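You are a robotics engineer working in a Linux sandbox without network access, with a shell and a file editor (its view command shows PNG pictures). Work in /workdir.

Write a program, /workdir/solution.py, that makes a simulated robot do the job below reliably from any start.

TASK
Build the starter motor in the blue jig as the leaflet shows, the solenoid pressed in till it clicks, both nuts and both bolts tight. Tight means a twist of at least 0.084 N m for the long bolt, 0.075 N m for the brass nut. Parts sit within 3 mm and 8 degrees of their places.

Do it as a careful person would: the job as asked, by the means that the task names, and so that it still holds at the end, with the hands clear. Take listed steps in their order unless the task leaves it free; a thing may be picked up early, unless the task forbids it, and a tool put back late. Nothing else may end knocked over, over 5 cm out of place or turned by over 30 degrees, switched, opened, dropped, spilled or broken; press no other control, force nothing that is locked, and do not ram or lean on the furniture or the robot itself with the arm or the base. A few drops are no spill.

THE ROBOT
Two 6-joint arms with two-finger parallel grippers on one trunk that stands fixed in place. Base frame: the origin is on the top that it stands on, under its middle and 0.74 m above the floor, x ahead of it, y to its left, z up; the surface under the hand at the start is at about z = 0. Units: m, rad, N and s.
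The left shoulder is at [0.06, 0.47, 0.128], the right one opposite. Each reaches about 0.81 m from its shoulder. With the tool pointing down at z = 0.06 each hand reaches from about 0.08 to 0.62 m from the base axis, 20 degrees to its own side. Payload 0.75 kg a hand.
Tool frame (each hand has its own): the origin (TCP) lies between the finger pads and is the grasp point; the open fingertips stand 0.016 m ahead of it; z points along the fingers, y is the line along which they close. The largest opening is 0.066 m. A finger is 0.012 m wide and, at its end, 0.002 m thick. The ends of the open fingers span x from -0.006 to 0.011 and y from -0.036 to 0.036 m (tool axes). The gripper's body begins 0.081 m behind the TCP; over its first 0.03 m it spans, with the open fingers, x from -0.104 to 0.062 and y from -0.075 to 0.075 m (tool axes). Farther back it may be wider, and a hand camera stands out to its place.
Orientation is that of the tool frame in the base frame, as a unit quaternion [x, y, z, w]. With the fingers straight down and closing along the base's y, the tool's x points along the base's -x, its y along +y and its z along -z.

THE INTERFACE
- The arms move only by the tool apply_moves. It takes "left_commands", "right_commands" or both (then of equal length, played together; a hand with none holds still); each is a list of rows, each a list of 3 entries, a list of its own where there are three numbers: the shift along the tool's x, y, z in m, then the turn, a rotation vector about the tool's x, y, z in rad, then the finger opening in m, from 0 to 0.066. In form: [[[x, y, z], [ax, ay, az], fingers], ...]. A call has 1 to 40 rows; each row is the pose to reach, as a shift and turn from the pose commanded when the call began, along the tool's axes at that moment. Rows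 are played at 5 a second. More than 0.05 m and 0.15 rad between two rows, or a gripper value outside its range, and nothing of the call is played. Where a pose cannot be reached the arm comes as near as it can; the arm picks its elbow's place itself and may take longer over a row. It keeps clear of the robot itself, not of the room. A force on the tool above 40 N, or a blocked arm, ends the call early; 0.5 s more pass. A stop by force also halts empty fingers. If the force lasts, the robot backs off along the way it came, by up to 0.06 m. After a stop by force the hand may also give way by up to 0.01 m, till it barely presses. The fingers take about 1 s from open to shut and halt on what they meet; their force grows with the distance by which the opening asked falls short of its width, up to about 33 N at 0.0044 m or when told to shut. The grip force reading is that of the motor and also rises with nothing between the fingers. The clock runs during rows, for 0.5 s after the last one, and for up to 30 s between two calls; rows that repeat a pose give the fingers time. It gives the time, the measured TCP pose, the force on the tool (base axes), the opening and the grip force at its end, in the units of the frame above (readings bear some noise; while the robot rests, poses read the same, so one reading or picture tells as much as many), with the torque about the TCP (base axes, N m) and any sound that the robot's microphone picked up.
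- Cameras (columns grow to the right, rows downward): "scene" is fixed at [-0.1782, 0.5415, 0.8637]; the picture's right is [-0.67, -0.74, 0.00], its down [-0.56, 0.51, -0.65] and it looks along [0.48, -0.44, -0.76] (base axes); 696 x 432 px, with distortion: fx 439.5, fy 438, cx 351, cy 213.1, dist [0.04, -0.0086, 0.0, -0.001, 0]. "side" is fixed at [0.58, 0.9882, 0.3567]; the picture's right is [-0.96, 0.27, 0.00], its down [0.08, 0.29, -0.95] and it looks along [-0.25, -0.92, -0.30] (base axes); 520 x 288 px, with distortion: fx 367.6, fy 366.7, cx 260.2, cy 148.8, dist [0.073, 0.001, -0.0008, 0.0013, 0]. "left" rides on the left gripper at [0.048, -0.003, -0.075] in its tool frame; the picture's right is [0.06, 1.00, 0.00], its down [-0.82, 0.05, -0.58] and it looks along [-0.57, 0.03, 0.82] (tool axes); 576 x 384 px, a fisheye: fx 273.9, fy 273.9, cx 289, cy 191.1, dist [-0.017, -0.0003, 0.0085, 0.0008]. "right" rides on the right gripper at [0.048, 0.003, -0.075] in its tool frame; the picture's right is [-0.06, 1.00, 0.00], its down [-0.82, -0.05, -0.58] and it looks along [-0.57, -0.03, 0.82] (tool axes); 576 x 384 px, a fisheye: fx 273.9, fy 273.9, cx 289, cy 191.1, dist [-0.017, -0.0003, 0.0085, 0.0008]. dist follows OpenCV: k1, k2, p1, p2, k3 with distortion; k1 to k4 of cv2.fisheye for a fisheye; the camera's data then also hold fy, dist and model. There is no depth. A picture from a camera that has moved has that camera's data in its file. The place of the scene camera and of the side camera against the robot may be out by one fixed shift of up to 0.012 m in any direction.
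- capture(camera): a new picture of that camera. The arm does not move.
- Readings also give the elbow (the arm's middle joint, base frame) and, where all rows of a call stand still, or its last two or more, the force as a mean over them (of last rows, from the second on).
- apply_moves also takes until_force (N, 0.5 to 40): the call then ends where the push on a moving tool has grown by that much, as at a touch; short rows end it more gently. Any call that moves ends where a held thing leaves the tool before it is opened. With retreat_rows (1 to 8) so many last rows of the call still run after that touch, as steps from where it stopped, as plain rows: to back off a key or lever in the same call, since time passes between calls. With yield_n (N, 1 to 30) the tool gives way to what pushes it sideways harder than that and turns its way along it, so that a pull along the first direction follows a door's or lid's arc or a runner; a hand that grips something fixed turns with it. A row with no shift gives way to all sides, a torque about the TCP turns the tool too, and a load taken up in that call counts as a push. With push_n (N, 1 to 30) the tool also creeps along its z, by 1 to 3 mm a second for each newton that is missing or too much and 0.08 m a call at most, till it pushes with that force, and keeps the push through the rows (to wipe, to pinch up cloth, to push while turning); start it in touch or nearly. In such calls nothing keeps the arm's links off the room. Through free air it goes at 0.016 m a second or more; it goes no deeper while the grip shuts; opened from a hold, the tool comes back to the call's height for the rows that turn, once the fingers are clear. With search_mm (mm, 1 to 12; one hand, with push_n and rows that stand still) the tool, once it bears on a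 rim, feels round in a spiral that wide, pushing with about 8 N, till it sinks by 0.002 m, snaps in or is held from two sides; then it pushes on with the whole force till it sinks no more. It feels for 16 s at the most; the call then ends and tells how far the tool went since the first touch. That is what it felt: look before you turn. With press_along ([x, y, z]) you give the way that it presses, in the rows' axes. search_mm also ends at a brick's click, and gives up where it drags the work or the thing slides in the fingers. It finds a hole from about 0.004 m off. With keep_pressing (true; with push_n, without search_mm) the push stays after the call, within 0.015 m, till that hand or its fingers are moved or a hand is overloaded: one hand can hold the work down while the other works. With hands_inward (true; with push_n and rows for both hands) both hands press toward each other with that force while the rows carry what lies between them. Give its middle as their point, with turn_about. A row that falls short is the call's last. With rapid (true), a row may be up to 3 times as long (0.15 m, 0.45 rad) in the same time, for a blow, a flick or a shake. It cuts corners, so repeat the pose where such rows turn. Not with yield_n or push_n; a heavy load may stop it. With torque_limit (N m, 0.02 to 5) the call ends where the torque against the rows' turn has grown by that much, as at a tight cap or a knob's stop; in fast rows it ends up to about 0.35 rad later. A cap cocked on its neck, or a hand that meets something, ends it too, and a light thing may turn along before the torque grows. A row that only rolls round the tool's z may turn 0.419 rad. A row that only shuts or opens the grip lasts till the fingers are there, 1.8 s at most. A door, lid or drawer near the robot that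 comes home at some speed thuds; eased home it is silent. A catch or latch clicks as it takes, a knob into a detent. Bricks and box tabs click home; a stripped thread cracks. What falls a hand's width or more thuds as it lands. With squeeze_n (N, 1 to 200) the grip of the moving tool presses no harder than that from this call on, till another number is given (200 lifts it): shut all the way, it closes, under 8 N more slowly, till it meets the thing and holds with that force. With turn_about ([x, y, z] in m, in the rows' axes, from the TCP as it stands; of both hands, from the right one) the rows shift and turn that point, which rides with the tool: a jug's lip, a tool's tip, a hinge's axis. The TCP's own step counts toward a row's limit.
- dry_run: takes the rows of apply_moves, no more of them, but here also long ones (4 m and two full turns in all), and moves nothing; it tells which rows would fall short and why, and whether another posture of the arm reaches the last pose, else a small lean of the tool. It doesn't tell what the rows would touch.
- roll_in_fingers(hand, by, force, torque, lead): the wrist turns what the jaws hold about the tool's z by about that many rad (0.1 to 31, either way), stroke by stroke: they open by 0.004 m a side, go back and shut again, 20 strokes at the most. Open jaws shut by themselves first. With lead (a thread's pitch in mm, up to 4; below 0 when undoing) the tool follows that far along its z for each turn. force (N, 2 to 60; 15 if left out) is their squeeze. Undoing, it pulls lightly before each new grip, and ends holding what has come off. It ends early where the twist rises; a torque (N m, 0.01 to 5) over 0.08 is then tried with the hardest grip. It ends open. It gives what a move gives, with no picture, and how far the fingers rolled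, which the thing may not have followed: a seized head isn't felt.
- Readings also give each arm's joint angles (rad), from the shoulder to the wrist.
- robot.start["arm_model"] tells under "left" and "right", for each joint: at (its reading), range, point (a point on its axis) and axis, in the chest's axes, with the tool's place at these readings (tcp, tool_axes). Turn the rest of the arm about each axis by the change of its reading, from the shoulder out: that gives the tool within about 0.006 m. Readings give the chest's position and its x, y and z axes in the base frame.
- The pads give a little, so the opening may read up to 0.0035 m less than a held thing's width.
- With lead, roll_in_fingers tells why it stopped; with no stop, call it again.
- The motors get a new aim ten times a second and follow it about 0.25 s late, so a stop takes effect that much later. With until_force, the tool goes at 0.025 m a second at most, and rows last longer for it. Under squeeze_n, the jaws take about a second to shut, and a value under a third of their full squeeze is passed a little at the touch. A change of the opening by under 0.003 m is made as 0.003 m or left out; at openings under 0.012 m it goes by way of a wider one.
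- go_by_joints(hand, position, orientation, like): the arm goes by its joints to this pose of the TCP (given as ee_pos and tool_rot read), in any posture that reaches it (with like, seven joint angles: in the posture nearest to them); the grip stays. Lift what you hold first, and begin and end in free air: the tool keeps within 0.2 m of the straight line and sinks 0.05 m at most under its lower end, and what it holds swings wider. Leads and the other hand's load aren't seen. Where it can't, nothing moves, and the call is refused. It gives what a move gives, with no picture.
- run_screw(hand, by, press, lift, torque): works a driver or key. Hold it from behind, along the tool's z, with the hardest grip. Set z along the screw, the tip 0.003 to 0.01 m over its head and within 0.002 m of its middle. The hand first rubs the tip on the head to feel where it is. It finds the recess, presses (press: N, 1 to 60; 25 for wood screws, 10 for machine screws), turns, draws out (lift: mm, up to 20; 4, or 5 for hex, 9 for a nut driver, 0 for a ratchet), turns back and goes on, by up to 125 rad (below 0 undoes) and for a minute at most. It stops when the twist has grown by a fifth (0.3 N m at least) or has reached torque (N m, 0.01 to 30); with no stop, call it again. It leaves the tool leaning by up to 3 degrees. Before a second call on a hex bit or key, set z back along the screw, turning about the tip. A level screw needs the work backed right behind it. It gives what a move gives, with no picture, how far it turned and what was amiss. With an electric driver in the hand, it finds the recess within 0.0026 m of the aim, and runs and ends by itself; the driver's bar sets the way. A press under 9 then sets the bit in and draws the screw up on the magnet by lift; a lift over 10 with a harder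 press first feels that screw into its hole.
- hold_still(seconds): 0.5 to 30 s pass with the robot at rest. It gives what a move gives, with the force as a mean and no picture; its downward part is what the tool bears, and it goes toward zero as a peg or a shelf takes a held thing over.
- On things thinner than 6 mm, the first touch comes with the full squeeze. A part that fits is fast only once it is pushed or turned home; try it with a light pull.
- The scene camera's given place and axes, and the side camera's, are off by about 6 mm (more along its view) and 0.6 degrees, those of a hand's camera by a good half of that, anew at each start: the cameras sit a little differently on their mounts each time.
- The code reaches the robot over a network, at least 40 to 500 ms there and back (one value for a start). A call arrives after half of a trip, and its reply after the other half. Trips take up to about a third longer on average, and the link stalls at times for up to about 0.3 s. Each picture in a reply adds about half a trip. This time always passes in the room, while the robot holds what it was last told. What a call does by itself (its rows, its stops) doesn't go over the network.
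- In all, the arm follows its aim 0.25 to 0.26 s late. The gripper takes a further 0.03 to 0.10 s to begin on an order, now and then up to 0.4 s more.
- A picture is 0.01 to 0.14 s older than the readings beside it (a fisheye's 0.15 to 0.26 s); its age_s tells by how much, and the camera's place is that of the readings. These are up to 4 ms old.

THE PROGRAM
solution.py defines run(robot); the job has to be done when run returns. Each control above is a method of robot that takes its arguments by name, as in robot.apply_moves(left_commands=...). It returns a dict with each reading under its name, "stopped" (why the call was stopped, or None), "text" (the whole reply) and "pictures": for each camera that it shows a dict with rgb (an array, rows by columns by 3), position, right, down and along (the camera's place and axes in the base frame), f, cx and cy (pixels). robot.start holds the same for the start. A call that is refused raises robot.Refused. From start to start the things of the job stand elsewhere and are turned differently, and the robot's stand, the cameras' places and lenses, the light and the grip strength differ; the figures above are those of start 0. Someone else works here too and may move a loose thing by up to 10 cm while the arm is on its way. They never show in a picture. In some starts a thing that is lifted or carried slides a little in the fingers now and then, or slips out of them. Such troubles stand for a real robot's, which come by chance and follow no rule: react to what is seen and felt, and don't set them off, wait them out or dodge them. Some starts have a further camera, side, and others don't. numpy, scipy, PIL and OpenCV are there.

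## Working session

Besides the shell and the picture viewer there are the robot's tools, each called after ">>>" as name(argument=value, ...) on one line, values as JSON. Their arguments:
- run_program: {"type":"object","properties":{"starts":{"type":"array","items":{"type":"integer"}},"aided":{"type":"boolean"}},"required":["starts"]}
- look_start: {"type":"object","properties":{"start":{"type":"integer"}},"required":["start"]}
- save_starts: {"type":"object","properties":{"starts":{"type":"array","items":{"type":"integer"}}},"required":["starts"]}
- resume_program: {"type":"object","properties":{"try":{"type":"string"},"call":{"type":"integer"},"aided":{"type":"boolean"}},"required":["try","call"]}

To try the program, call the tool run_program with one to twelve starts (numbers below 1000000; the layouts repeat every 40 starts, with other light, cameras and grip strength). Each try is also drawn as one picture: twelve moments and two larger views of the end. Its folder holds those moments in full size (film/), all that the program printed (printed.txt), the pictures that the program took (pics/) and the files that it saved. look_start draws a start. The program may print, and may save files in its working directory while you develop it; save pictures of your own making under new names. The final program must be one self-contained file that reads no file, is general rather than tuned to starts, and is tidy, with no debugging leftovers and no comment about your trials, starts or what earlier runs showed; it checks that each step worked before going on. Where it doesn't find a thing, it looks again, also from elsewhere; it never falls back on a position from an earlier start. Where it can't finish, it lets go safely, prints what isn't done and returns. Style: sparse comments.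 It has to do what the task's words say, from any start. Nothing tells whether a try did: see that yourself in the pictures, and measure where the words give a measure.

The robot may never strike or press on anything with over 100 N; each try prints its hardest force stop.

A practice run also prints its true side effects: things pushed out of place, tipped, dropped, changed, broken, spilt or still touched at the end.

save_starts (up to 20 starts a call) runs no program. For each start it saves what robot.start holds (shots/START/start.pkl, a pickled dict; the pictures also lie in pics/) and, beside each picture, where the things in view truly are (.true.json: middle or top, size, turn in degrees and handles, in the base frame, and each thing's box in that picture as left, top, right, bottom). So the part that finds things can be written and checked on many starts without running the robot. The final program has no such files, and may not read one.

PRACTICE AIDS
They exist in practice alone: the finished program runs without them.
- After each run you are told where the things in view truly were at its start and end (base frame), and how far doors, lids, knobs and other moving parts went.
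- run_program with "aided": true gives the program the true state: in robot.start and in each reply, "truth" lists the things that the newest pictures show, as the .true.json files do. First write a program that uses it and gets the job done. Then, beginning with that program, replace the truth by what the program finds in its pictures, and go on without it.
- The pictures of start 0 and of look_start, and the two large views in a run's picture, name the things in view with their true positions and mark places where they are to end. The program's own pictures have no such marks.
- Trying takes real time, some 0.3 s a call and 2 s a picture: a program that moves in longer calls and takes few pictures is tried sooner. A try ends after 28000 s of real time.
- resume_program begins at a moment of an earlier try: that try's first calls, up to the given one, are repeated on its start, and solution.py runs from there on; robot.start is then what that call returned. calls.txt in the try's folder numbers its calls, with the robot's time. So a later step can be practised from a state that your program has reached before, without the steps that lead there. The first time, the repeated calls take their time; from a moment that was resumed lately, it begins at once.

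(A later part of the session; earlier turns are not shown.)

```bash
cd /workdir; cat src/l_job.py src/h_plan.py
```

```text
# ---------------------------------------------------------------- the job

def seats():
    """The leaflet's steps."""
    return [
        Seat('nose', 'jig', (0, 0, 42.9), [19]),
        Seat('pinion', 'nose', (0, 0, -22.8), [97], drop=24),
        Seat('ring', 'nose', (0, 0, 55.6), [17], hides=['pinion']),
        Seat('carrier', 'nose', (0, 0, -1.1), [88, 66], drop=24),
        *[Seat('planet', 'carrier', (*pin, 64.7), [21], drop=7) for pin in PLANET_PINS],
        Seat('bearing', 'nose', (0, 0, 77.6), [9], slop=1.5, hides=['carrier', 'planet']),
        Seat('armature', 'nose', (0, 0, 63.6), [31]),
        Seat('barrel', 'nose', (0, 0, 67.6), [122, 26], hides=['ring', 'bearing']),
        Seat('plunger', 'nose', (*SIDE_BORE, 41.2), [31], drop=12),
        Seat('solenoid', 'nose', (*SIDE_BORE, 62), [31, 11], hides=['plunger']),
        Seat('brushes', 'nose', (0, 0, 157.6), [36, 20]),
        Seat('nut', 'solenoid', (*STUDS[0], 89.8), [14], drop=9),
        Seat('nut', 'solenoid', (*STUDS[1], 87), [16.8], drop=9),
        Seat('cover', 'nose', (0, 0, 157.4), [33, 15], hides=['armature']),
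        *[Seat('bolt', 'nose', (*ear, 63.9), [123, 45, 7], slop=2.2, through='cover') for ear in EARS]]


class Job:
    def __init__(self, robot):
        self.room, self.todo = Room(robot), []
        self.fitter = Fitter(self.room)
        *parts, one, other = seats()
        self.catch = next(seat for seat in parts if seat.name == 'solenoid')
        for seat in parts:
            after = {'solenoid': ['click'], 'nut': ['tighten']}.get(seat.name, [])
            self.todo += [(action, seat) for action in ['place', *after]]
        self.todo += [('place', one), ('place', other), ('snug', other), ('tighten', one), ('tighten', other)]

    def work(self):
        if not self.room.things:
            survey(self.room, ['rack', 'pad', 'stand', *(seat.name for seat in seats())])
        while self.todo:
            action, seat = self.todo[0]
            checkpoint(self, action + ' ' + seat.name)
            getattr(self, action)(seat)
            self.todo.pop(0)
            self.mend()

    def mend(self):
        """Presses the solenoid in again if it was heard to pop out."""
        if not self.room.latched and ('click', self.catch) not in self.todo:
            self.click(self.catch)

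    def loose(self, seat):
        """The part to take next; it is looked for if it has got lost, and elsewhere if it can't be taken where it seems to be."""
        things = [t for t in self.room.named(seat.name) if not t.seated]
        thing = min(things, key=lambda t: (not t.lost, norm(t.middle - seat.on.middle)))
        thing.tries += 1
        shunned = [thing.middle] * (thing.tries == 5)
        thing.lost |= bool(shunned)
        if thing.lost and norm((thing.middle - seat.at(0)[:3, 3])[:2]) < 0.04:
            self.fitter.look_into(thing, seat)
        for way, spots in zip(WAYS_OF_LOOKING, (shunned, [])):
            if thing.lost:
                search(self.room, thing, way, spots)
        return thing

    def carry(self, thing, seat, failed):
        """Takes a part to its seat or, where it has to be taken anew for that, to a free spot on the bench."""
        fitter = self.fitter
        examine(self.room, thing)
        plan = Plan(self.room, thing, seat)
        arm, k, way, direct = plan.pick(failed)
        failed.append((arm, k))
        fitter.take(arm, thing, plan.part.tools[k], plan.part.widths[k], *way)
        for _ in range(2 * direct):
            arm.forget()
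            if way := plan.way_in(arm):
                try:
                    fitter.insert(arm, seat, *way)
                    fitter.inspect(thing, seat)
                    return
                except Trouble as trouble:
                    log('TROUBLE in insert', trouble)
                    if not arm.held:
                        raise
                    fitter.withdraw(arm)
        fitter.set_down(arm, Plan(self.room, thing, seat) if direct else plan)
        failed.clear()

    def empty_hands(self, seat):
        for arm in self.room.arms:
            if arm.held:
                self.fitter.withdraw(arm)
                self.fitter.set_down(arm, Plan(self.room, arm.held, seat))

    def place(self, seat):
        seat.find_in(self.room)
        if seat is self.catch:
            self.room.sounds.clear()
        failed, reason = [], "it didn't stay there"
        for _ in range(12):
            try:
                self.empty_hands(seat)
                if seat.catches > 45:
                    break
                thing = self.loose(seat)
                if thing.lost:
                    reason = "it wasn't found"
                    break
                if not thing.seated:
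                    self.carry(thing, seat, failed)
                if thing.seated:
                    seat.thing, seat.screwing = thing, None
                    for other in self.room.things:
                        other.covered |= other.name in seat.hides
                    return
            except Trouble as trouble:
                reason = trouble
                log('TROUBLE', trouble)
                dev_trouble(self)
        raise Trouble(f"the {seat.name} couldn't be put in its place: {reason}")

    def click(self, seat):
        for attempt in range(5):
            if self.room.latched:
                seat.thing.T = shift(z=seat.at(-0.0012)[2, 3] - seat.thing.T[2, 3]) @ seat.thing.T
                return
            if attempt and not self.fitter.look_into(seat.thing, seat):
                self.place(seat)
            with contextlib.suppress(Trouble):
                self.fitter.click_in(seat.thing, seat.on)
        if not self.room.latched:
            raise Trouble("the solenoid didn't click")

    def snug(self, seat):
        """Leaves a bolt just short of home, so that the cover stays level while the other one is tightened."""
        self.tighten(seat, 0.0018)

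    def tighten(self, seat, short=0.0):
        """Runs a screw home; one that is gone, or whose thread hasn't caught, is put on anew."""
        reason = "it didn't come tight"
        for _ in range(16):
            screwing = seat.screwing = seat.screwing or Screwing(self.fitter, seat)
            try:
                if screwing.run(short):
                    return
            except Trouble as trouble:
                reason = trouble
                log('TROUBLE', trouble)
                dev_trouble(self)
            if screwing.misses > 4 or screwing.left <= -ENGAGED:
                if screwing.misses <= 4 and screwing.higher < 0.003:
                    break
                seat.thing.seated, seat.thing.lost, seat.thing.T = False, True, seat.at(0)
                self.place(seat)
        raise Trouble(f"a {seat.name} didn't run home: {reason}")

    def clear_away(self):
        """Sets down what is still held and takes both hands away."""
        for _ in range(2):
            with contextlib.suppress(Trouble):
                if self.todo:
                    self.empty_hands(self.todo[0][1])
        for arm in self.room.arms:
            with contextlib.suppress(Trouble):
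                if arm.held:
                    self.fitter.lower(arm, lambda z, T=arm.part: shift(z=z - T[2, 3]) @ T, 0)
                    self.fitter.let_go(arm, 0.01)
                self.room.rise(arm)
            with contextlib.suppress(Trouble):
                self.room.park(arm)


def run(robot):
    job = Job(robot)
    try:
        job.work()
        print('The starter motor is built.')
    except Trouble as trouble:
        print(f'Stopped: {trouble}. Not done:', ', '.join(f'{action} {seat.name}' for action, seat in job.todo))
    finally:
        job.clear_away()


# ---------------------------------------------------------------- choosing grasps

BACK, HOVER = 0.055, 0.018
AZIMUTHS = np.arange(0, 360, 15)
TILTS = (0, 10, 20, 30, 40, 50, 60, 75, 90)
PICKING = ((0, 0.02, 0), (0, 0.012, 0.2), (0, 0.007, 0.6), (0.002, 0.012, 1.0), (0.002, 0.007, 1.4), (0.005, 0.012, 1.8))


class Pinch:
    """A band of a part (mm), from where the fingertips end, to close on along its y turned by one of these angles."""

    def __init__(self, end, back, width, at=(0, 0), angles=AZIMUTHS, tilt=90, cost=0.0):
        self.end, self.length, self.width = shift(*np.r_[at, end] * MM) @ ry(np.pi * (back < end)), abs(back - end) * MM, width * MM
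        self.angles, self.tilt, self.cost, self.flips = angles, tilt, cost, (0, np.pi) if any(at) else (0,)

    def tool(self, tilt, flip):
        along = np.clip(self.length / 2, 0.003, 0.008)
        height = along * np.cos(tilt) + PAD_HALF * abs(np.sin(tilt))
        return self.end @ shift(z=height) @ rz(flip) @ ry(tilt) @ DOWN @ shift(-PAD, 0, along - TIP)


class Part:
    def __init__(self, weight, pinches, keyed=False, stands=True):
        self.weight, self.keyed, self.stands = weight, keyed, stands
        kinds = [(pinch, tilt, flip) for pinch in pinches for flip in pinch.flips
                 for tilt in sorted({*TILTS, *np.negative(TILTS)}) if abs(tilt) <= pinch.tilt]
        self.pinches = [kind[0] for kind in kinds]
        self.picking = [way for way in PICKING if way[0] < pinches[0].length - 0.0035]
        self.tools = spin(2, AZIMUTHS * DEG)[:, None] @ [pinch.tool(tilt * DEG, flip) for pinch, tilt, flip in kinds]
        self.widths = np.tile([pinch.width for pinch in self.pinches], (len(AZIMUTHS), 1))
        self.merit = np.array([np.where(np.isin(AZIMUTHS, pinch.angles), -pinch.cost - abs(tilt) / 50, -np.inf)
                               for pinch, tilt, _ in kinds]).T


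SIXTHS, ASKEW = range(0, 360, 60), range(15, 360, 30)
PARTS = {
    'nose': Part(3, [Pinch(55, 66.6, 18.3, (0, 39.6), [270], 50), Pinch(55, 66.6, 6.1, (0, 33.5), range(45, 136, 15), 50, 0.3),
                     Pinch(11, 0, 49.4, tilt=50)], keyed=True),
    'pinion': Part(2, [Pinch(63, 76, 25.8), Pinch(42, 56, 39.2, cost=0.5), Pinch(50, 36, 39.2, tilt=60)]),
    'ring': Part(0.5, [Pinch(14, 25, 60, tilt=60), Pinch(11, 0, 60, tilt=60)]),
    'carrier': Part(1, [Pinch(67.7, 76, 32.1, (-7.6, 0), [90, 210, 330], 50), Pinch(56, 65, 43.8, cost=0.5), Pinch(42, 26, 11, tilt=60)],
                    stands=False),
    'planet': Part(0.2, [Pinch(6, 12, 18, tilt=60)]),
    'bearing': Part(0.3, [Pinch(3, 10.5, 21, tilt=40)]),
    'armature': Part(4, [Pinch(91, 107, 27.8), Pinch(52, 70, 44.4, cost=0.5)], stands=False),
    'barrel': Part(5.7, [Pinch(73, 90, 2.5, (0, 31.3), tilt=50)]),
    'plunger': Part(1.3, [Pinch(29, 44, 21.8)]),
    'solenoid': Part(6, [Pinch(47, 63, 53), Pinch(38, 54, 53, cost=0.1)], keyed=True),
    'brushes': Part(0.5, [Pinch(3, 11.6, 55.6, angles=[45, 135, 225, 315], tilt=50)], keyed=True),
    'cover': Part(0.7, [Pinch(27, 37.5, 20.2, tilt=50)], keyed=True),
    'nut': Part(0.1, [Pinch(3, 9, 12.8, angles=SIXTHS, tilt=50), Pinch(3, 9, 12.8, angles=ASKEW, tilt=50, cost=0.5),
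                      Pinch(5, -1, 16.6, tilt=50)]),
    'bolt': Part(0.2, [Pinch(127.5, 134, 10.4, angles=SIXTHS, tilt=50), Pinch(127.5, 134, 10.4, angles=ASKEW, tilt=50, cost=0.5)],
                 stands=False),
}


LIFT = 0.03
REGRASP = 1.5
ANCHORS = [(0.19, 0), *[(x, side * y) for x, y in ((0.2, 0.16), (0.36, 0.2), (0.32, 0.34), (0.46, 0.1), (0.48, 0.33))
                        for side in (1, -1)]]


class Seat:
    """Where a part goes, in mm on another one: the heights at which to line it up, and how far it may slide home alone."""

    def __init__(self, name, on, place, gates, drop=0, slop=2.5, through=None, hides=()):
        self.name, self.place, self.gates = name, np.array(place) * MM, np.array(gates) * MM
        self.slop, self.hides, self.names = slop * MM, hides, (on, through or on)
        self.ways = [(height * MM, 0.006, height / 12) for height in np.linspace(0, drop, drop // 3 + 1)]
        self.on = self.socket = self.thing = self.screwing = None
        self.yaw, self.catches = 0.0, 0

    def find_in(self, room):
        self.on, self.socket = (room.named(name)[0] for name in self.names)

    def at(self, height):
        """The part's pose at this height over the seat, in line with the ear that it has to pass through."""
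        T = upright(self.on.T) @ pose(self.place)
        if self.socket is not self.on:
            T = T @ between(EZ, unit(apply(inv(T) @ self.socket.T, (*self.place[:2], 0.015))))
        return T @ shift(z=height) @ rz(self.yaw)


def reachable(arm, tools, rise):
    """How easily the arm reaches these tool poses and those behind and above them: 0 at best, -inf if not at all."""
    q = arm.solve(np.array([tools, tools @ shift(z=-BACK), shift(z=rise) @ tools]))
    reach = slack(q).min(0)
    return np.where((reach > 0.03) & (np.abs(q - q[0]).max((0, -1)) < 0.9), np.minimum(reach / 0.25 - 1, 0), -np.inf)


def rate(room, arm, tools, widths, rise, ways, skip=(), wanted=True, least=0.0003):
    """Rates tool poses, each with the best of the (height, spare opening, cost) ways that leave the hand room."""
    score = np.where(wanted, reachable(arm, tools, rise), -np.inf)
    roomy, chosen = np.full(score.shape, -np.inf), np.zeros((*score.shape, 2))
    for height, spare, cost in ways:
        for width in np.unique(widths):
            k = np.isfinite(score) & (widths == width) & (roomy < -cost)
            if k.any():
                free = np.full(k.sum(), 0.004)
                for back in (0, 0.015, 0.035, BACK):
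                    live = free > least
                    if live.any():
                        q = arm.solve(shift(z=height) @ tools[k][live] @ shift(z=-back))
                        free[live] = np.minimum(free[live], room.clearance(
                            arm, q, min(width + spare, OPEN), 0.004, skip, np.zeros((0, 4)), load=False))
                merit = np.where(free > least, free / 0.004 - 1 - cost, -np.inf)
                chosen[k] = np.where((merit > roomy[k])[:, None], (height, spare), chosen[k])
                roomy[k] = np.maximum(roomy[k], merit)
    return score + roomy, chosen


def has_room(room, arm, tool, width, ways):
    return np.isfinite(rate(room, arm, tool[None], np.array([width]), 0.01, ways, least=-0.001)[0][0])


def swing(thing, T, tools):
    """The cost of the part's weight turning it about the fingers' closing line."""
    lever = apply(T, thing.shape.centre) - (tools @ (PAD, 0, 0.01, 1))[..., :3]
    return (PARTS[thing.name].weight * (np.cross(lever, EZ) * tools[..., :3, 1]).sum(-1) / 0.06) ** 2


def roll_of(q):
    return q[..., 5] - q[..., 0]


def free_spots(room, thing, radius):
    """Places on the bench with room for the part, from one side to the other."""
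    grid = np.stack(np.meshgrid(np.arange(0.14, 0.6, 0.01), np.arange(-0.45, 0.46, 0.01)), -1).reshape(-1, 2)
    taken = np.concatenate([apply(t.T, t.shape.skin[:400])[:, :2] for t in room.things if t is not thing])
    free = np.minimum(cKDTree(taken).query(grid)[0],
                      (np.linalg.norm(grid[:, None] - room.posts[:, :2], axis=-1) - room.posts[:, 3]).min(1)) - radius
    merit = np.where(free > 0.015, np.minimum(free, 0.07), -1) - 0.35 * np.linalg.norm(grid - np.array(ANCHORS)[:, None], axis=-1)
    return thinned(grid[merit.argmax(1)], 0.05)


class Plan:
    """The ways to bring a part to its seat: at once, or by setting it down to take it anew."""

    def __init__(self, room, thing, seat):
        self.room, self.thing, self.seat, self.part = room, thing, seat, PARTS[thing.name]
        for arm in room.arms:
            arm.forget()
        seat.yaw, self.lift = 0.0, room.lift(thing)
        self.seats = np.array([rate(room, arm, seat.at(0) @ self.part.tools, self.part.widths, seat.gates[0] + HOVER, seat.ways,
                                    [thing], np.isfinite(self.part.merit) | (not self.part.keyed))[0] for arm in room.arms])
        self.seat_rolls = np.array([roll_of(arm.solve(seat.at(0) @ self.part.tools)) for arm in room.arms])
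        self.rests, self.up = None, next((-arm.grip[2, :3] for arm in room.arms if arm.held is thing), thing.T[2, :3])

    def grasps(self, T, lift=LIFT, wanted=True, least=0.0003):
        """Rates every grasp of both arms for the part at this pose."""
        part, was = self.part, self.thing.T
        self.thing.T, held = T, [arm.held for arm in self.room.arms]
        for arm in self.room.arms:
            arm.held = None
        scores, ways = zip(*(rate(self.room, arm, T @ part.tools, part.widths, lift, part.picking,
                                  wanted=np.isfinite(part.merit) & wanted, least=least) for arm in self.room.arms))
        for arm, thing in zip(self.room.arms, held):
            arm.held = thing
        self.thing.T = was
        return np.array(scores) - swing(self.thing, T, T @ part.tools), np.array(ways)

    def straight_in(self, T):
        """Rates every grasp for the way from this pose to the seat."""
        rolls = np.array([roll_of(arm.solve(T @ self.part.tools)) for arm in self.room.arms])
        if self.part.keyed:
            return self.part.merit + self.seats - 0.04 * (rolls - self.seat_rolls) ** 2
        return self.part.merit + (self.seats[:, None] - 0.04 * (rolls[:, :, None] - self.seat_rolls[:, None]) ** 2).max(2)

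    def lay_out(self):
        """Lists poses in which to set the part down, and rates grasps there by reach alone."""
        thing, part, shape = self.thing, self.part, self.thing.shape
        attitudes = [shape.resting(EZ)] * part.stands
        for up in (self.up, unit(self.up * [1, 1, 0] + 1e-3 * EX)):
            rest = shape.resting(up)
            if 1 < lean_of(rest) < 2.4 and len(attitudes) == part.stands:
                attitudes.append(rest)
        self.rests, tables = [], []
        for rest in attitudes:
            tools = rest @ part.tools
            lowest = np.array([[(hand_points(width + 0.012)[0] @ T[2, :3]).min() + T[2, 3] for T, width in zip(*row)]
                               for row in zip(tools, part.widths)])
            k = np.isfinite(part.merit) & (lowest > -0.003) & (tools[..., 2, 3] - HAND * tools[..., 2, 2] > LINK_RADIUS)
            radius = np.linalg.norm(apply(rest, shape.skin)[:, :2], axis=1).max()
            for spot in free_spots(self.room, thing, radius):
                for yaw in np.arange(12) * np.pi / 6:
                    T, table = shift(*spot) @ rz(yaw), np.full((2, *k.shape), -np.inf, 'f4')
                    table[:, k] = [reachable(arm, T @ tools[k], LIFT) - swing(thing, rest, tools[k]) for arm in self.room.arms]
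                    self.rests.append(T @ rest)
                    tables.append(table)
        self.rests, self.tables = np.array(self.rests), np.array(tables)
        self.checked = np.zeros(len(tables), bool)
        self.last_leg = np.array([(table + self.straight_in(T)).max() for T, table in zip(self.rests, tables)])

    def best_rest(self, arrival):
        """The best pose to set the part down in, given the rating of the way to each; with its rating."""
        if self.rests is None:
            self.lay_out()
        for _ in range(40):
            onward = (self.tables + self.last_leg[:, None, None, None]).max(0) + self.part.merit - REGRASP
            score = arrival() + np.maximum(self.last_leg, (self.tables + onward).max((1, 2, 3))) - REGRASP
            n = score.argmax()
            if self.checked[n] or not np.isfinite(score[n]):
                return n, score[n]
            self.tables[n], self.checked[n] = self.grasps(self.rests[n], LIFT, np.isfinite(self.tables[n]).any(0))[0], True
            self.last_leg[n] = (self.tables[n] + self.straight_in(self.rests[n])).max()
        score = np.where(self.checked, score, -np.inf)
        return score.argmax(), score.max()

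    def pick(self, failed):
        """The arm, the grasp, its (height, spare opening), and whether it leads straight to the seat."""
        picks, ways = self.grasps(self.thing.T, self.lift)
        if not np.isfinite(picks).any():
            picks, ways = self.grasps(self.thing.T, self.lift, least=-0.002)
        turns = self.part.tools[..., :3, :3]
        for arm, k in failed:
            picks[self.room.arms.index(arm)] -= 0.1 + 0.7 * np.exp(4 * ((turns * turns[k]).sum((-1, -2)) - 3))
        if self.up[2] < -0.7:
            slanted = picks.max(0) - 9 * (turns[..., 2, 2] > 0.8)
            self.up = unit(turns[np.unravel_index(slanted.argmax(), slanted.shape)][:, 2] * [-1, -1, 0] + 1e-3 * EX)
        score, direct = picks + self.straight_in(self.thing.T), True
        if score.max() < -REGRASP - 1 and np.isfinite(picks).any():
            n, worth = self.best_rest(lambda: (self.tables + picks + self.part.merit).max((1, 2, 3)))
            if worth > score.max():
                score, direct = picks + self.part.merit + self.tables[n], False
        if not np.isfinite(score.max()):
            self.thing.lost = True
            raise Trouble(f'no grasp was found for the {self.thing.name}')
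        side, *k = np.unravel_index(score.argmax(), score.shape)
        log('plan', self.room.arms[side].name, k, direct, score.max(), self.part.merit[tuple(k)], ways[side][tuple(k)] / MM)
        return self.room.arms[side], tuple(k), ways[side][tuple(k)], direct

    def reach_with(self, arm, goals, rise, ways):
        """Rates these poses of the held part for the grip that the arm has on it."""
        tools = goals @ inv(arm.grip)
        score, chosen = rate(self.room, arm, tools, np.full(len(goals), arm.width), rise, ways)
        return score - 0.04 * (roll_of(arm.solve(tools)) - roll_of(arm.q)) ** 2, chosen

    def way_in(self, arm):
        """Turns the seat to suit the present grip; gives the (height, spare opening) to let go at, if it can be reached."""
        seat = self.seat
        seat.yaw = 0.0
        yaws = np.zeros(1) if self.part.keyed else np.arange(48) * np.pi / 24
        score, ways = self.reach_with(arm, seat.at(0) @ spin(2, yaws), seat.gates[0] + HOVER, seat.ways)
        log('insert', score.max(), ways[score.argmax()] / MM)
        seat.yaw = yaws[score.argmax()]
        return tuple(ways[score.argmax()]) if np.isfinite(score.max()) else None

    def goal_on_bench(self, arm):
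        if self.rests is None:
            self.lay_out()
        arrival, ways = self.reach_with(arm, self.rests, LIFT, [(0, 0.012, 0), (0, 0.006, 0.3), (0.004, 0.006, 1.5)])
        n, worth = self.best_rest(lambda: arrival)
        n = n if np.isfinite(worth) else arrival.argmax()
        log('rest', worth, tw(self.rests[n]), self.last_leg[n], self.checked.sum())
        if not np.isfinite(arrival[n]):
            raise Trouble(f'no place was found to set the {self.thing.name} down')
        return self.rests[n], ways[n]
```

```bash
cd /workdir; cat src/e_arm.py src/f_room.py
```

```text
# ---------------------------------------------------------------- arms

ELBOW, FOREARM, HAND = np.array([0.0596, 0, 0.3]), 0.3, 0.1997
JOINT_AXES = (2, 1, 1, 2, 1, 2)
JOINT_LOW = np.array([-2.9, -1.5, 0.45, -2.3, 0.25, -2.98])
JOINT_HIGH = np.array([2.9, 1.18, 2.9, 2.3, 2.14, 2.98])
STIFFNESS = np.array([43, 200, 210, 10, 37, 10.0])
PLAY = np.array([1.8, 9, 5.8, 2, 3.6, 1.5]) * MM
DOWN = np.diag([-1.0, 1, -1, 1])
OPEN = 0.066


class Trouble(Exception):
    """A step didn't go as planned."""


def spin(axis, angles):
    T = np.tile(np.eye(4), np.shape(angles) + (1, 1))
    a, b = (axis + 1) % 3, (axis + 2) % 3
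    T[..., a, a] = T[..., b, b] = np.cos(angles)
    T[..., b, a] = np.sin(angles)
    T[..., a, b] = -T[..., b, a]
    return T


def links(base, q):
    """The frame after each joint; the last is the tool's."""
    frames, T = [], base
    for j, axis in enumerate(JOINT_AXES):
        T = T @ pose({2: ELBOW, 3: FOREARM * EZ, 5: HAND * EZ}.get(j, 0)) @ spin(axis, q[..., j])
        frames.append(T)
    return frames


def joints_for(T):
    """Joint angles for tool poses in the shoulder's frame; a pose out of reach gives a straight elbow."""
    x, y, z = np.moveaxis(T[..., :3, 3] - HAND * T[..., :3, 2], -1, 0)
    upper, bend, span = norm(ELBOW), np.arctan2(ELBOW[0], ELBOW[2]), np.sqrt(x * x + y * y + z * z)
    a = np.arccos(np.clip((upper ** 2 + span ** 2 - FOREARM ** 2) / (2 * upper * span), -1, 1))
    b = np.arccos(np.clip((span ** 2 - upper ** 2 - FOREARM ** 2) / (2 * upper * FOREARM), -1, 1))
    waist, shoulder, elbow = np.arctan2(y, x), np.arctan2(np.hypot(x, y), z) - a - bend, b + bend
    M = spin(1, -shoulder - elbow) @ spin(2, -waist) @ T
    return np.stack([waist, shoulder, elbow, np.arctan2(M[..., 1, 2], M[..., 0, 2]),
                     np.arccos(np.clip(M[..., 2, 2], -1, 1)), np.arctan2(M[..., 2, 1], -M[..., 2, 0])], -1)


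def slack(q):
    """How far joint angles are from their nearest limit."""
    return np.minimum(q - JOINT_LOW, JOINT_HIGH - q).min(-1)


def jacobian(frames):
    """Twist of the tool, in its own frame, per turn of each joint."""
    back = inv(frames[-1])
    return np.array([adjoint(back @ T)[:, 3 + axis] for T, axis in zip(frames, JOINT_AXES)]).T


def steps_between(poses):
    moves = np.linalg.norm(np.diff(poses[:, :3, 3], axis=0), axis=1)
    cosines = (np.einsum('nij,nij->n', poses[1:, :3, :3], poses[:-1, :3, :3]) - 1) / 2
    return moves, np.arccos(np.clip(cosines, -1, 1))


class Arm:
    """One arm. Poses are true ones: the readings, corrected by what the cameras have shown."""

    def __init__(self, robot, name, sounds):
        self.robot, self.name, self.side, self.sounds = robot, name, 1 if name == 'left' else -1, sounds
        self.shoulder = pose(np.add(robot.start['chest position'], (0.06, 0.47 * self.side, 0)))
        self.base = self.fitted = self.shoulder
        self.zero, self.tip = np.zeros(6), np.eye(4)
        self.read(robot.start)
        self.aim, self.aimed, self.opening = self.reading, self.q, OPEN
        self.mount = inv(self.reading) @ Picture(robot.start['pictures'][name]).given
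        self.sag, self.play, self.doubt = np.array([0, -9, -7, 0, -3, 0]) * MM, PLAY.copy(), 3.0
        self.adrift, self.sighted, self.pressing = True, None, False
        self.held, self.grip, self.width, self.held_gap, self.load = None, None, 0.0, 0.0, 0.0

    def read(self, reply):
        def get(key):
            return np.array(reply[f'{self.name}_{key}'], float)

        self.reading = pose(get('ee_pos'), Rotation.from_quat(get('tool_rot')).as_matrix())
        q = get('joint angles')[[0, 1, 3, 4, 5, 6]] * np.where(np.array(JOINT_AXES) == 2, -self.side, 1)
        frames = links(self.shoulder, q)
        self.q = q + np.linalg.pinv(jacobian(frames)[:3], 0.05) @ (inv(frames[-1]) @ self.reading)[:3, 3]
        self.gap, self.force, self.torque = float(get('finger_gap')), get('wrist_force'), get('torque')
        self.squeeze = float(get('grip_force'))

    def frames(self, q):
        frames = links(self.base, q + self.zero)
        return frames[:-1] + [frames[-1] @ self.tip]

    @property
    def tool(self):
        return self.frames(self.q)[-1]

    def solve(self, T):
        return joints_for(inv(self.base) @ T @ inv(self.tip)) - self.zero

    def correct(self, tool):
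        """Takes this as the tool's true pose, for moves nearby."""
        self.base, self.sighted = twist(untwist(tool @ inv(self.tool) @ self.base)), self.q

    def forget(self):
        self.base, self.sighted = self.fitted, None

    def hold(self, thing, grip, width, weight):
        self.held, self.grip, self.width, self.held_gap = thing, grip, width, self.gap
        self.load, self.doubt, thing.tries = weight, self.doubt + 1, 0

    def release(self):
        thing = self.held
        thing.T = self.part
        self.held, self.load = None, 0.0
        return thing

    @property
    def part(self):
        """The pose of the held part."""
        return self.tool @ self.grip

    @property
    def foot(self):
        return self.part[:3, 3]

    def line(self, T, step=0.012):
        """Joint angles along the straight line from the tool to T."""
        start = self.tool
        move = untwist(inv(start) @ T)
        n = int(max(norm(move[:3]) / step, norm(move[3:]) / (step * 8))) + 1
        path = self.solve(np.array([start @ twist(move * (i + 1) / n) for i in range(n)]))
        if slack(path).min() < -0.06 or np.abs(np.diff(np.r_[[self.q], path], axis=0)).max() > 0.6:
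            raise Trouble(f"the {self.name} arm can't reach along that line")
        return path

    def give(self, q, force, ahead=0.0):
        """How far the joints' aims must lead for the tool to exert this force, so far ahead of its origin."""
        frames = self.frames(q)
        frames[-1] = frames[-1] @ shift(z=ahead)
        return jacobian(frames)[:3].T @ (force @ frames[-1][:3, :3]) / STIFFNESS

    def _paced(self, path, speed):
        """One set of joint angles per row, at this speed, slowing toward the end."""
        path = np.r_[[self.q], path]
        fine = np.concatenate([np.linspace(a, b, int(np.abs(b - a).max() / 0.02) + 1, endpoint=False)
                               for a, b in zip(path, path[1:])] + [path[-1:]])
        moves, turns = steps_between(links(self.shoulder, fine)[-1])
        rows = np.r_[0, np.cumsum(np.max([moves / (0.2 * speed), turns / min(0.135, 3 * speed),
                                          np.abs(np.diff(fine, axis=0)).max(1) / min(0.2, 0.04 + 0.75 * speed)], 0) + 1e-9)]
        marks = np.linspace(0, rows[-1], int(rows[-1]) + 2)
        if rows[-1] > 0.5:
            marks = np.r_[marks[:-1], marks[-1] - marks[1] * np.array([0.45, 0.12, 0])]
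        return np.array([np.interp(marks, rows, column) for column in fine.T]).T

    def follow(self, path, speed=0.2, free=True):
        """Plays a joint path, leading each joint by its friction; in free air, learns from how it ends."""
        points = self._paced(np.array(path), speed)
        ways, way = [], np.zeros(6)
        for i, step in enumerate(np.diff(points, axis=0)):
            ahead = points[min(i + 6, len(points) - 1)] - points[i]
            way = np.where((np.abs(ahead) > 0.0004) & (ahead * step > 0), np.sign(step), way)
            ways.append(way)
        borne = np.linspace(self.give(points[0], self.load * EZ), self.give(points[-1], self.load * EZ), len(ways))
        idle = np.clip((self.aimed - self.q - self.sag - borne[0]) / self.play, -0.6, 0.6)
        ways = np.array(ways)
        aims = points[1:] + self.sag + borne + self.play * np.where(ways == 0, idle, ways)
        whole = self._send(aims)
        self.doubt += 0.03 + min(1.0, 2 * np.abs(points[-1] - points[0]).max() ** 2)
        if whole and free:
            way = way * (np.abs(points[-1] - points[max(0, len(points) - 7)]) > 0.0004)
            surprise = np.clip(self.aimed - self.q - self.sag - borne[-1] - self.play * way, -0.03, 0.03) * (way != 0)
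            gain = self.doubt / (self.doubt + 1)
            self.sag, self.doubt = self.sag + gain * surprise, gain
            far = np.abs(points[-1] - points[0]) > 0.008
            self.play = np.clip(self.play + 0.06 * (1 - gain) * surprise * way * far, 0.6 * PLAY, 1.5 * PLAY)
        return whole

    def _send(self, aims, **limits):
        aims = np.r_[[self.aimed], aims]
        moves, turns = steps_between(links(self.shoulder, aims)[-1])
        parts = np.maximum(moves / 0.046, turns / 0.14).astype(int) + 1
        aims = np.concatenate([np.linspace(a, b, n + 1)[1:] for a, b, n in zip(aims, aims[1:], parts)])
        for batch in np.array_split(aims, -(-len(aims) // 40)):
            poses = links(self.shoulder, batch)[-1]
            rows = [[xi[:3].tolist(), xi[3:].tolist(), self.opening] for xi in map(untwist, inv(self.aim) @ poses)]
            reply = self.call('apply_moves', **{f'{self.name}_commands': rows}, **limits)
            self.aim, self.aimed = poses[-1], batch[-1]
            if reply['stopped'] or 'short' in reply['text']:
                self.lose_aim()
                return False
        return True

    def call(self, control, **arguments):
        try:
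            reply = getattr(self.robot, control)(**arguments)
        except self.robot.Refused as refusal:
            raise Trouble(f'a move was refused: {refusal}') from None
        self.read(reply)
        self.sounds += re.findall(r'\b(snap|click|pop)\b', reply['text'])
        if self.held and (self.gap < max(self.held_gap - 0.004, 0.0008) or 'left the tool' in reply['text']):
            thing = self.release()
            thing.lost = True
            self.lose_aim()
            raise Trouble(f'the {thing.name} slipped out of the fingers')
        return reply

    def lose_aim(self, aimed=None):
        """After a stop the motors keep their lead, but their aims are known only roughly."""
        self.aimed = self.q + self.sag + self.give(self.q, self.load * EZ) if aimed is None else aimed
        self.aim, self.adrift, self.doubt = links(self.shoulder, self.aimed)[-1], True, self.doubt + 1

    def find_aim(self):
        """In free air, makes the robot's commanded pose a known one again."""
        if self.adrift:
            self.aimed = np.clip(self.aimed, JOINT_LOW, JOINT_HIGH)
            aim = links(self.shoulder, self.aimed)[-1]
            self.call('go_by_joints', hand=self.name, position=aim[:3, 3].tolist(),
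                      orientation=Rotation.from_matrix(aim[:3, :3]).as_quat().tolist(),
                      like=np.insert(self.aimed * np.where(np.array(JOINT_AXES) == 2, -self.side, 1), 2, 0).tolist())
            self.aim, self.adrift = aim, False

    def go(self, T, speed=0.1, within=None, free=True):
        """Moves the tool straight to T and corrects it to come within that distance, unless something is in its way."""
        sag, whole, last = self.sag, self.follow(self.line(T), speed, free), np.inf
        for _ in range(5 if within else 0):
            miss = norm(untwist(inv(self.tool) @ T) * [1, 1, 1, 0.04, 0.04, 0.04])
            if miss < within or not whole:
                break
            if miss > max(0.005, 0.85 * last):
                self.sag = sag
                return False
            whole, last = self.follow(self.line(T), 0.03), miss
        return whole

    def hover(self, T, within=0.0007):
        """Brings the held part to a pose nearby."""
        lever = 0.09 if self.held.name == 'bolt' else 0.04
        for _ in range(4):
            if norm(untwist(inv(T) @ self.part) * [1, 1, 0.5, lever, lever, 0.02]) > within:
                self.go(T @ inv(self.grip), 0.03)

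    def press(self, q, force):
        """Makes the fingertips, which rest on something in this posture, bear straight down with this force."""
        aim = np.clip(q + self.sag - self.give(q, force * EZ, 0.016), JOINT_LOW, JOINT_HIGH)
        self._send(np.linspace(self.aimed, aim, 7)[[1, 2, 3, 4, 5, 6, 6, 6]])
        self.pressing = force > 0

    def roll(self, to, step, limit):
        """Turns the last joint alone to this angle, or till the torque has grown by the limit; tells why it stopped early."""
        angles = np.linspace(0, to - self.aimed[5], int(abs(to - self.aimed[5]) / step) + 2)[1:41].tolist()
        rows = [[[0, 0, 0], [0, 0, angle], self.opening] for angle in angles]
        stopped = self.call('apply_moves', **{f'{self.name}_commands': rows}, torque_limit=limit)['stopped'] or ''
        self.aim, self.aimed = self.aim @ rz(angles[-1]), self.aimed + angles[-1] * np.eye(6)[5]
        if stopped:
            self.lose_aim(np.r_[self.aimed[:5], self.q[5]])
            if 'torque' not in stopped and 'left the tool' not in stopped:
                raise Trouble(f'the {self.name} wrist was stopped')
        return stopped

    def relax(self, opening, **limits):
        """Moves the fingers while the joints' aims go to where friction holds the arm best."""
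        self.opening = min(opening, OPEN)
        self._send((self.q + self.sag)[None], **limits)

    def set_fingers(self, opening, **limits):
        self.opening = min(opening, OPEN)
        self._send(self.aimed[None], **limits)

    def picture(self):
        return Picture(self.robot.capture(camera=self.name)['pictures'][self.name])


# ---------------------------------------------------------------- the room and routes through it

POSTS = np.array([(0, 0, 0.03, 0.065), *[(-0.17 * z, 0, z, 0.045) for z in np.arange(0.09, 0.7, 0.05)],
                  *[(0.06, y, z, r) for y in (-0.47, 0.47) for z, r in ((-0.13, 0.175), (0.05, 0.085), (0.11, 0.08))]])
HAND_BALLS = np.array([(0, 0, -0.01, 0.04), (0, 0.03, -0.05, 0.04), (0, -0.03, -0.05, 0.04), (0, 0.05, -0.095, 0.04),
                       (0, -0.05, -0.095, 0.04), (0.04, 0, -0.085, 0.035), (-0.065, 0, -0.125, 0.06),
                       (0, 0, -0.14, 0.05), (0, 0, -0.2, 0.055)])
UPPER_ARM = np.array([(0, 0, 0.19), (0, 0, 0.25), (0, 0, 0.3)])
LOWER_ARM = np.array([(0, 0, z) for z in np.linspace(0, 0.3, 7)])
LINK_RADIUS = 0.06
PAD, PAD_HALF, TIP = 0.0014, 0.007, 0.0178


class Thing:
    def __init__(self, name, T, lost=False):
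        self.name, self.shape, self.T, self.lost = name, shape_of(name), T, lost
        self.seated = self.covered = self.examined = False
        self.tries = 0

    @property
    def middle(self):
        return apply(self.T, self.shape.middle)


def thinned(points, size):
    return points[np.unique(np.floor(points / size), axis=0, return_index=True)[1]]


@functools.cache
def finger_points():
    shape = shape_of('fingerp')
    points = np.r_[shape.points, shape.skin]
    tip = points[:, 2] > -0.008
    pad = [(x, y, z) for x in np.linspace(PAD - PAD_HALF, PAD + PAD_HALF, 5) for y in (0, 0.003) for z in TIP - np.arange(3) * 0.0035]
    return np.r_[pad, thinned(points[tip], 0.0035), thinned(points[~tip], 0.009)]


def hand_points(gap):
    """Points on the hand in the tool's axes, each with the room that it needs."""
    finger, palm = finger_points() + gap / 2 * EY, shape_of('palm').skin
    return np.r_[finger, finger * [1, -1, 1], palm], np.r_[np.zeros(2 * len(finger)), np.full(len(palm), 0.006)]


def link_points(frames):
    return np.concatenate([apply(frames[1], UPPER_ARM), apply(frames[2], LOWER_ARM)], -2)


class Room:
    """Both arms and all that is known to stand around them."""

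    def __init__(self, robot):
        self.robot, self.things, self.sounds = robot, [], []
        self.arms = [Arm(robot, name, self.sounds) for name in ('left', 'right')]
        self.floor, self.wall = 0.155, np.array([1, 0, 0, 0.68])
        self.posts, self.errors, self.rng = POSTS, np.zeros(42), np.random.default_rng(0)

    @property
    def latched(self):
        """Whether a catch was heard to take, and not to pop out since."""
        return bool(self.sounds) and self.sounds[-1] != 'pop'

    def other(self, arm):
        return self.arms[arm is self.arms[0]]

    def named(self, name):
        return [t for t in self.things if t.name == name]

    def learn(self, views):
        """Fits the joints' zeros, both ends of each arm and the trunk's place to the true tool poses of these views."""
        prior = np.repeat([0.012, 0.035, 0.003, 0.003, 0.003, 0.004] * 2, 3)
        prior = np.r_[prior, 0.02, 0.02, 0.001, 0.001, 0.001, 0.05] ** -2
        for arm in self.arms:
            arm.forget()
        for _ in range(3):
            H, b = np.diag(prior), -prior * self.errors
            for view in views:
                arm, A = view.arm, np.zeros((6, 42))
                frames, first = arm.frames(view.q), 18 * self.arms.index(arm)
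                back = inv(frames[-1])
                A[:, first:first + 18] = np.c_[jacobian(frames), adjoint(back @ arm.base), np.eye(6)]
                A[:, 36:], miss = adjoint(back), untwist(back @ view.tool.T)
                weight = np.linalg.inv(view.tool.spread + np.diag([0.0007] * 3 + [0.003] * 3) ** 2)
                weight /= max(1, miss @ weight @ miss / 30) ** 0.5
                H, b = H + A.T @ weight @ A, b + A.T @ weight @ miss
            self.errors += np.linalg.solve(H, b)
            trunk = twist(self.errors[36:])
            for arm, x in zip(self.arms, self.errors[:36].reshape(2, 18)):
                arm.base = arm.fitted = trunk @ arm.shoulder @ twist(x[6:12])
                arm.zero, arm.tip = x[:6].copy(), twist(x[12:])
        self.posts = np.c_[apply(trunk, POSTS[:, :3]), POSTS[:, 3]]

    def balls(self, arm, q):
        """The arm at q, with what it holds, as rows of x, y, z and radius."""
        frames = arm.frames(q)
        joints = link_points(frames)
        balls = [np.c_[joints, np.full(len(joints), LINK_RADIUS)],
                 np.c_[apply(frames[-1], HAND_BALLS[:, :3]), HAND_BALLS[:, 3]]]
        if arm.held:
            balls.append([[*apply(frames[-1] @ arm.grip, arm.held.shape.middle), arm.held.shape.radius]])
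        return np.concatenate(balls)

    def clearance(self, arm, q, gap, most=0.02, skip=(), balls=None, load=True):
        """The free room around the arm in each of the postures q, up to most."""
        frames = arm.frames(np.atleast_2d(q))
        points, radii = hand_points(gap)
        if arm.held and load:
            skin = apply(arm.grip, thinned(arm.held.shape.skin, 0.008))
            points, radii = np.r_[points, skin], np.r_[radii, np.zeros(len(skin))]
        points = np.concatenate([apply(frames[-1], points), link_points(frames)], 1).astype('f4')
        radii = np.r_[radii, np.full(points.shape[1] - len(radii), LINK_RADIUS)].astype('f4')
        free = np.minimum(np.minimum(points[..., 2] - self.floor, self.wall[3] - points @ self.wall[:3]) - radii, most).min(1)
        other = self.other(arm)
        balls = np.r_[self.posts, self.balls(other, other.q) if balls is None else balls]
        coarse = np.concatenate([apply(frames[-1], HAND_BALLS[:, :3]), link_points(frames)], 1)
        sizes = np.r_[HAND_BALLS[:, 3], np.full(coarse.shape[1] - len(HAND_BALLS), LINK_RADIUS)]
        near = np.linalg.norm(coarse[:, :, None] - balls[:, :3], axis=-1) - sizes[:, None] - balls[:, 3]
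        for ball in np.flatnonzero(near.min((0, 1)) < most + 0.1):
            k = np.flatnonzero(near[..., ball].min(1) < most + 0.1)
            away = np.linalg.norm(points[k] - balls[ball, :3].astype('f4'), axis=-1) - radii - balls[ball, 3]
            free[k] = np.minimum(free[k], away.min(1))
        low, high = points.min(1) - LINK_RADIUS - most, points.max(1) + LINK_RADIUS + most
        for thing in self.things:
            shape, middle = thing.shape, thing.middle
            k = np.flatnonzero(((middle + shape.radius > low) & (middle - shape.radius < high)).all(1) & (free > -0.004))
            if thing is arm.held or thing in skip or thing.covered or thing.lost or not len(k):
                continue
            local = apply(inv(thing.T).astype('f4'), points[k])
            rough = np.maximum(shape.low.astype('f4') - local, local - shape.high.astype('f4')).max(-1) - radii
            i, j = np.nonzero(rough < free[k, None])
            if len(i):
                np.minimum.at(free, k[i], shape.distance(local[i, j], most + radii[j].max()) - radii[j])
        return free

    def lift(self, thing):
        """How far a thing has to rise to come out of whatever it stands in."""
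        near = [t for t in self.things if t is not thing and not t.lost and norm(t.middle - thing.middle) < 0.2]
        skin = apply(thing.T, thinned(thing.shape.skin, 0.004))
        for rise in np.arange(0.02, 0.14, 0.005):
            if all(t.shape.distance(apply(inv(t.T), skin + rise * EZ), 0.005).min() > 0.004 for t in near):
                break
        return rise + 0.01

    def route(self, arm, goal, level, margin=0.02):
        """A joint path to the goal that keeps clear of everything; if level, the tool keeps its slant."""
        gap, ends = max(arm.gap, arm.opening) if not arm.held else arm.gap, np.array([arm.q, goal])
        tight = self.clearance(arm, ends, gap, margin)
        tools = arm.frames(ends)[-1]

        def levelled(q):
            if not level:
                return q
            T = arm.frames(q)[-1]
            up = T[:, :3, :3] @ tools[1, 2, :3]
            T[:, :3, :3] = Rotation.from_rotvec(unit(np.cross(up, EZ)) * np.arccos(np.clip(up[:, 2:], -1, 1))).as_matrix() @ T[:, :3, :3]
            return np.clip(arm.solve(T), JOINT_LOW + 0.02, JOINT_HIGH - 0.02)

        def passes(q):
            T = arm.frames(q)[-1]
            away = np.linalg.norm(T[:, None, :3, 3] - tools[:, :3, 3], axis=-1)
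            need = np.minimum((np.minimum(0.7 * tight, tight - 0.002) + 0.2 * away).min(1), margin - 1e-4)
            return (self.clearance(arm, q, gap, margin) >= need) & ((T[:, 2, :3] @ tools[1, 2, :3] > 0.99) | (not level))

        def leg(a, b):
            """The postures from a to b, or None if that way isn't free."""
            q = levelled(np.linspace(a, b, int(np.abs((b - a) * [1, 1, 1, 0.5, 0.5, 0.3]).max() / 0.03) + 2))
            smooth = np.abs(np.diff(np.r_[[a], q, [b]], axis=0)).max() < 0.4
            return q if smooth and (len(q) < 8 or passes(q[2::4]).all()) and passes(q).all() else None

        nodes, known = ends, {(0, 1): leg(*ends)}
        if known[0, 1] is not None:
            return np.r_[known[0, 1], [goal]]
        for spread in (0.3, 0.6, 1.0, 1.0):
            share = np.clip(self.rng.uniform(-0.3, 1.3, (60, 1)), 0, 1)
            fresh = ends[0] + share * (ends[1] - ends[0]) + self.rng.normal(0, spread, (60, 6)) * [0.3, 0.3, 0.4, 0.3, 0.4, 0.3]
            fresh[:, 1] -= spread * self.rng.uniform(0, 0.7, 60)
            exits = [arm.solve(shift(z=up) @ T @ shift(z=-back)) for T in tools
                     for up, back in ((0, 0.06 * spread), (0.1 * spread, 0.1 * spread), (0.15 * spread, 0))]
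            fresh = levelled(np.clip(np.r_[fresh, exits], JOINT_LOW + 0.05, JOINT_HIGH - 0.05))
            nodes = np.r_[nodes, fresh[passes(fresh)]]
            cost = np.linalg.norm((nodes[:, None] - nodes) * [1, 1, 1, 0.5, 0.5, 0.3], axis=-1) ** 1.1 + 0.05
            for _ in range(60):
                for (i, j), way in known.items():
                    cost[i, j] = cost[j, i] = 0 if way is None else cost[i, j]
                before = dijkstra(cost, indices=0, return_predecessors=True)[1]
                if before[1] < 0:
                    break
                path = [1]
                while path[0]:
                    path.insert(0, before[path[0]])
                for pair in zip(path, path[1:]):
                    if pair not in known:
                        known[pair] = leg(*nodes[list(pair)])
                    if known[pair] is None:
                        break
                else:
                    return np.concatenate([known[pair] for pair in zip(path, path[1:])] + [[goal]])
        if level:
            return self.route(arm, goal, False, margin)
        raise Trouble(f'no free way for the {arm.name} arm')

    def travel(self, arm, goal, first=True):
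        """Takes the arm to a posture, once more and slowly if it is stopped; if it comes first, the other one makes way."""
        other, speed = self.other(arm), 0.22 / (1 + arm.load / 8)
        for near, pace in ((0.01, speed), (0.08, speed / 3), (0.08, None)):
            if np.abs(goal - arm.q).max() < near:
                return
            if not pace:
                raise Trouble(f'the {arm.name} arm was stopped on its way')
            if arm.adrift and self.clearance(arm, arm.q, arm.gap, 0.01)[0] > 0.008:
                with contextlib.suppress(Trouble):
                    arm.find_aim()
            level = bool(arm.held) and arm.tool[2, :3] @ arm.frames(goal)[-1][2, :3] > 0.985
            try:
                path = self.route(arm, goal, level)
            except Trouble:
                if not first or other.pressing:
                    raise
                self.park(other, False)
                path = self.route(arm, goal, level)
            if all(arm.follow(piece, pace) for piece in np.array_split(path, 2 if arm.held and len(path) > 12 else 1)):
                return

    def visit(self, arm, postures, balls=None):
        """Brings the open hand to the first of these postures that has room; tells whether it could."""
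        batches = np.array_split(postures, len(postures) // 25 + 1)
        free = (q[self.clearance(arm, q, OPEN, 0.03, balls=balls) > 0.025] for q in batches if len(q))
        for q in itertools.islice((q[0] for q in free if len(q)), 4):
            with contextlib.suppress(Trouble):
                self.travel(arm, q, balls is None)
                return True
        return False

    def rise(self, arm):
        """Lifts a low hand straight up or back, where it has room for that."""
        for T in (shift(z=0.1) @ arm.tool, shift(z=0.05) @ arm.tool @ shift(z=-0.05), arm.tool @ shift(z=-0.06)):
            with contextlib.suppress(Trouble):
                if arm.tool[2, 3] > 0.18 or self.clearance(arm, arm.line(T)[1:], arm.gap, 0.005).min() > 0.002 and arm.go(T):
                    return

    def park(self, arm, first=True):
        self.travel(arm, np.array([-0.2 * arm.side, -0.45, 1.9, 0, 1.3, 0]), first)

    def make_way(self, arm, postures):
        """Parks the other arm if it stands near any of these postures."""
        other = self.other(arm)
        theirs, mine = self.balls(other, other.q), np.concatenate([self.balls(arm, q) for q in postures])
        apart = np.linalg.norm(mine[:, None, :3] - theirs[:, :3], axis=-1) - mine[:, 3:] - theirs[:, 3]
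        if apart.min() < 0.03 and not other.pressing:
            self.park(other, False)
```

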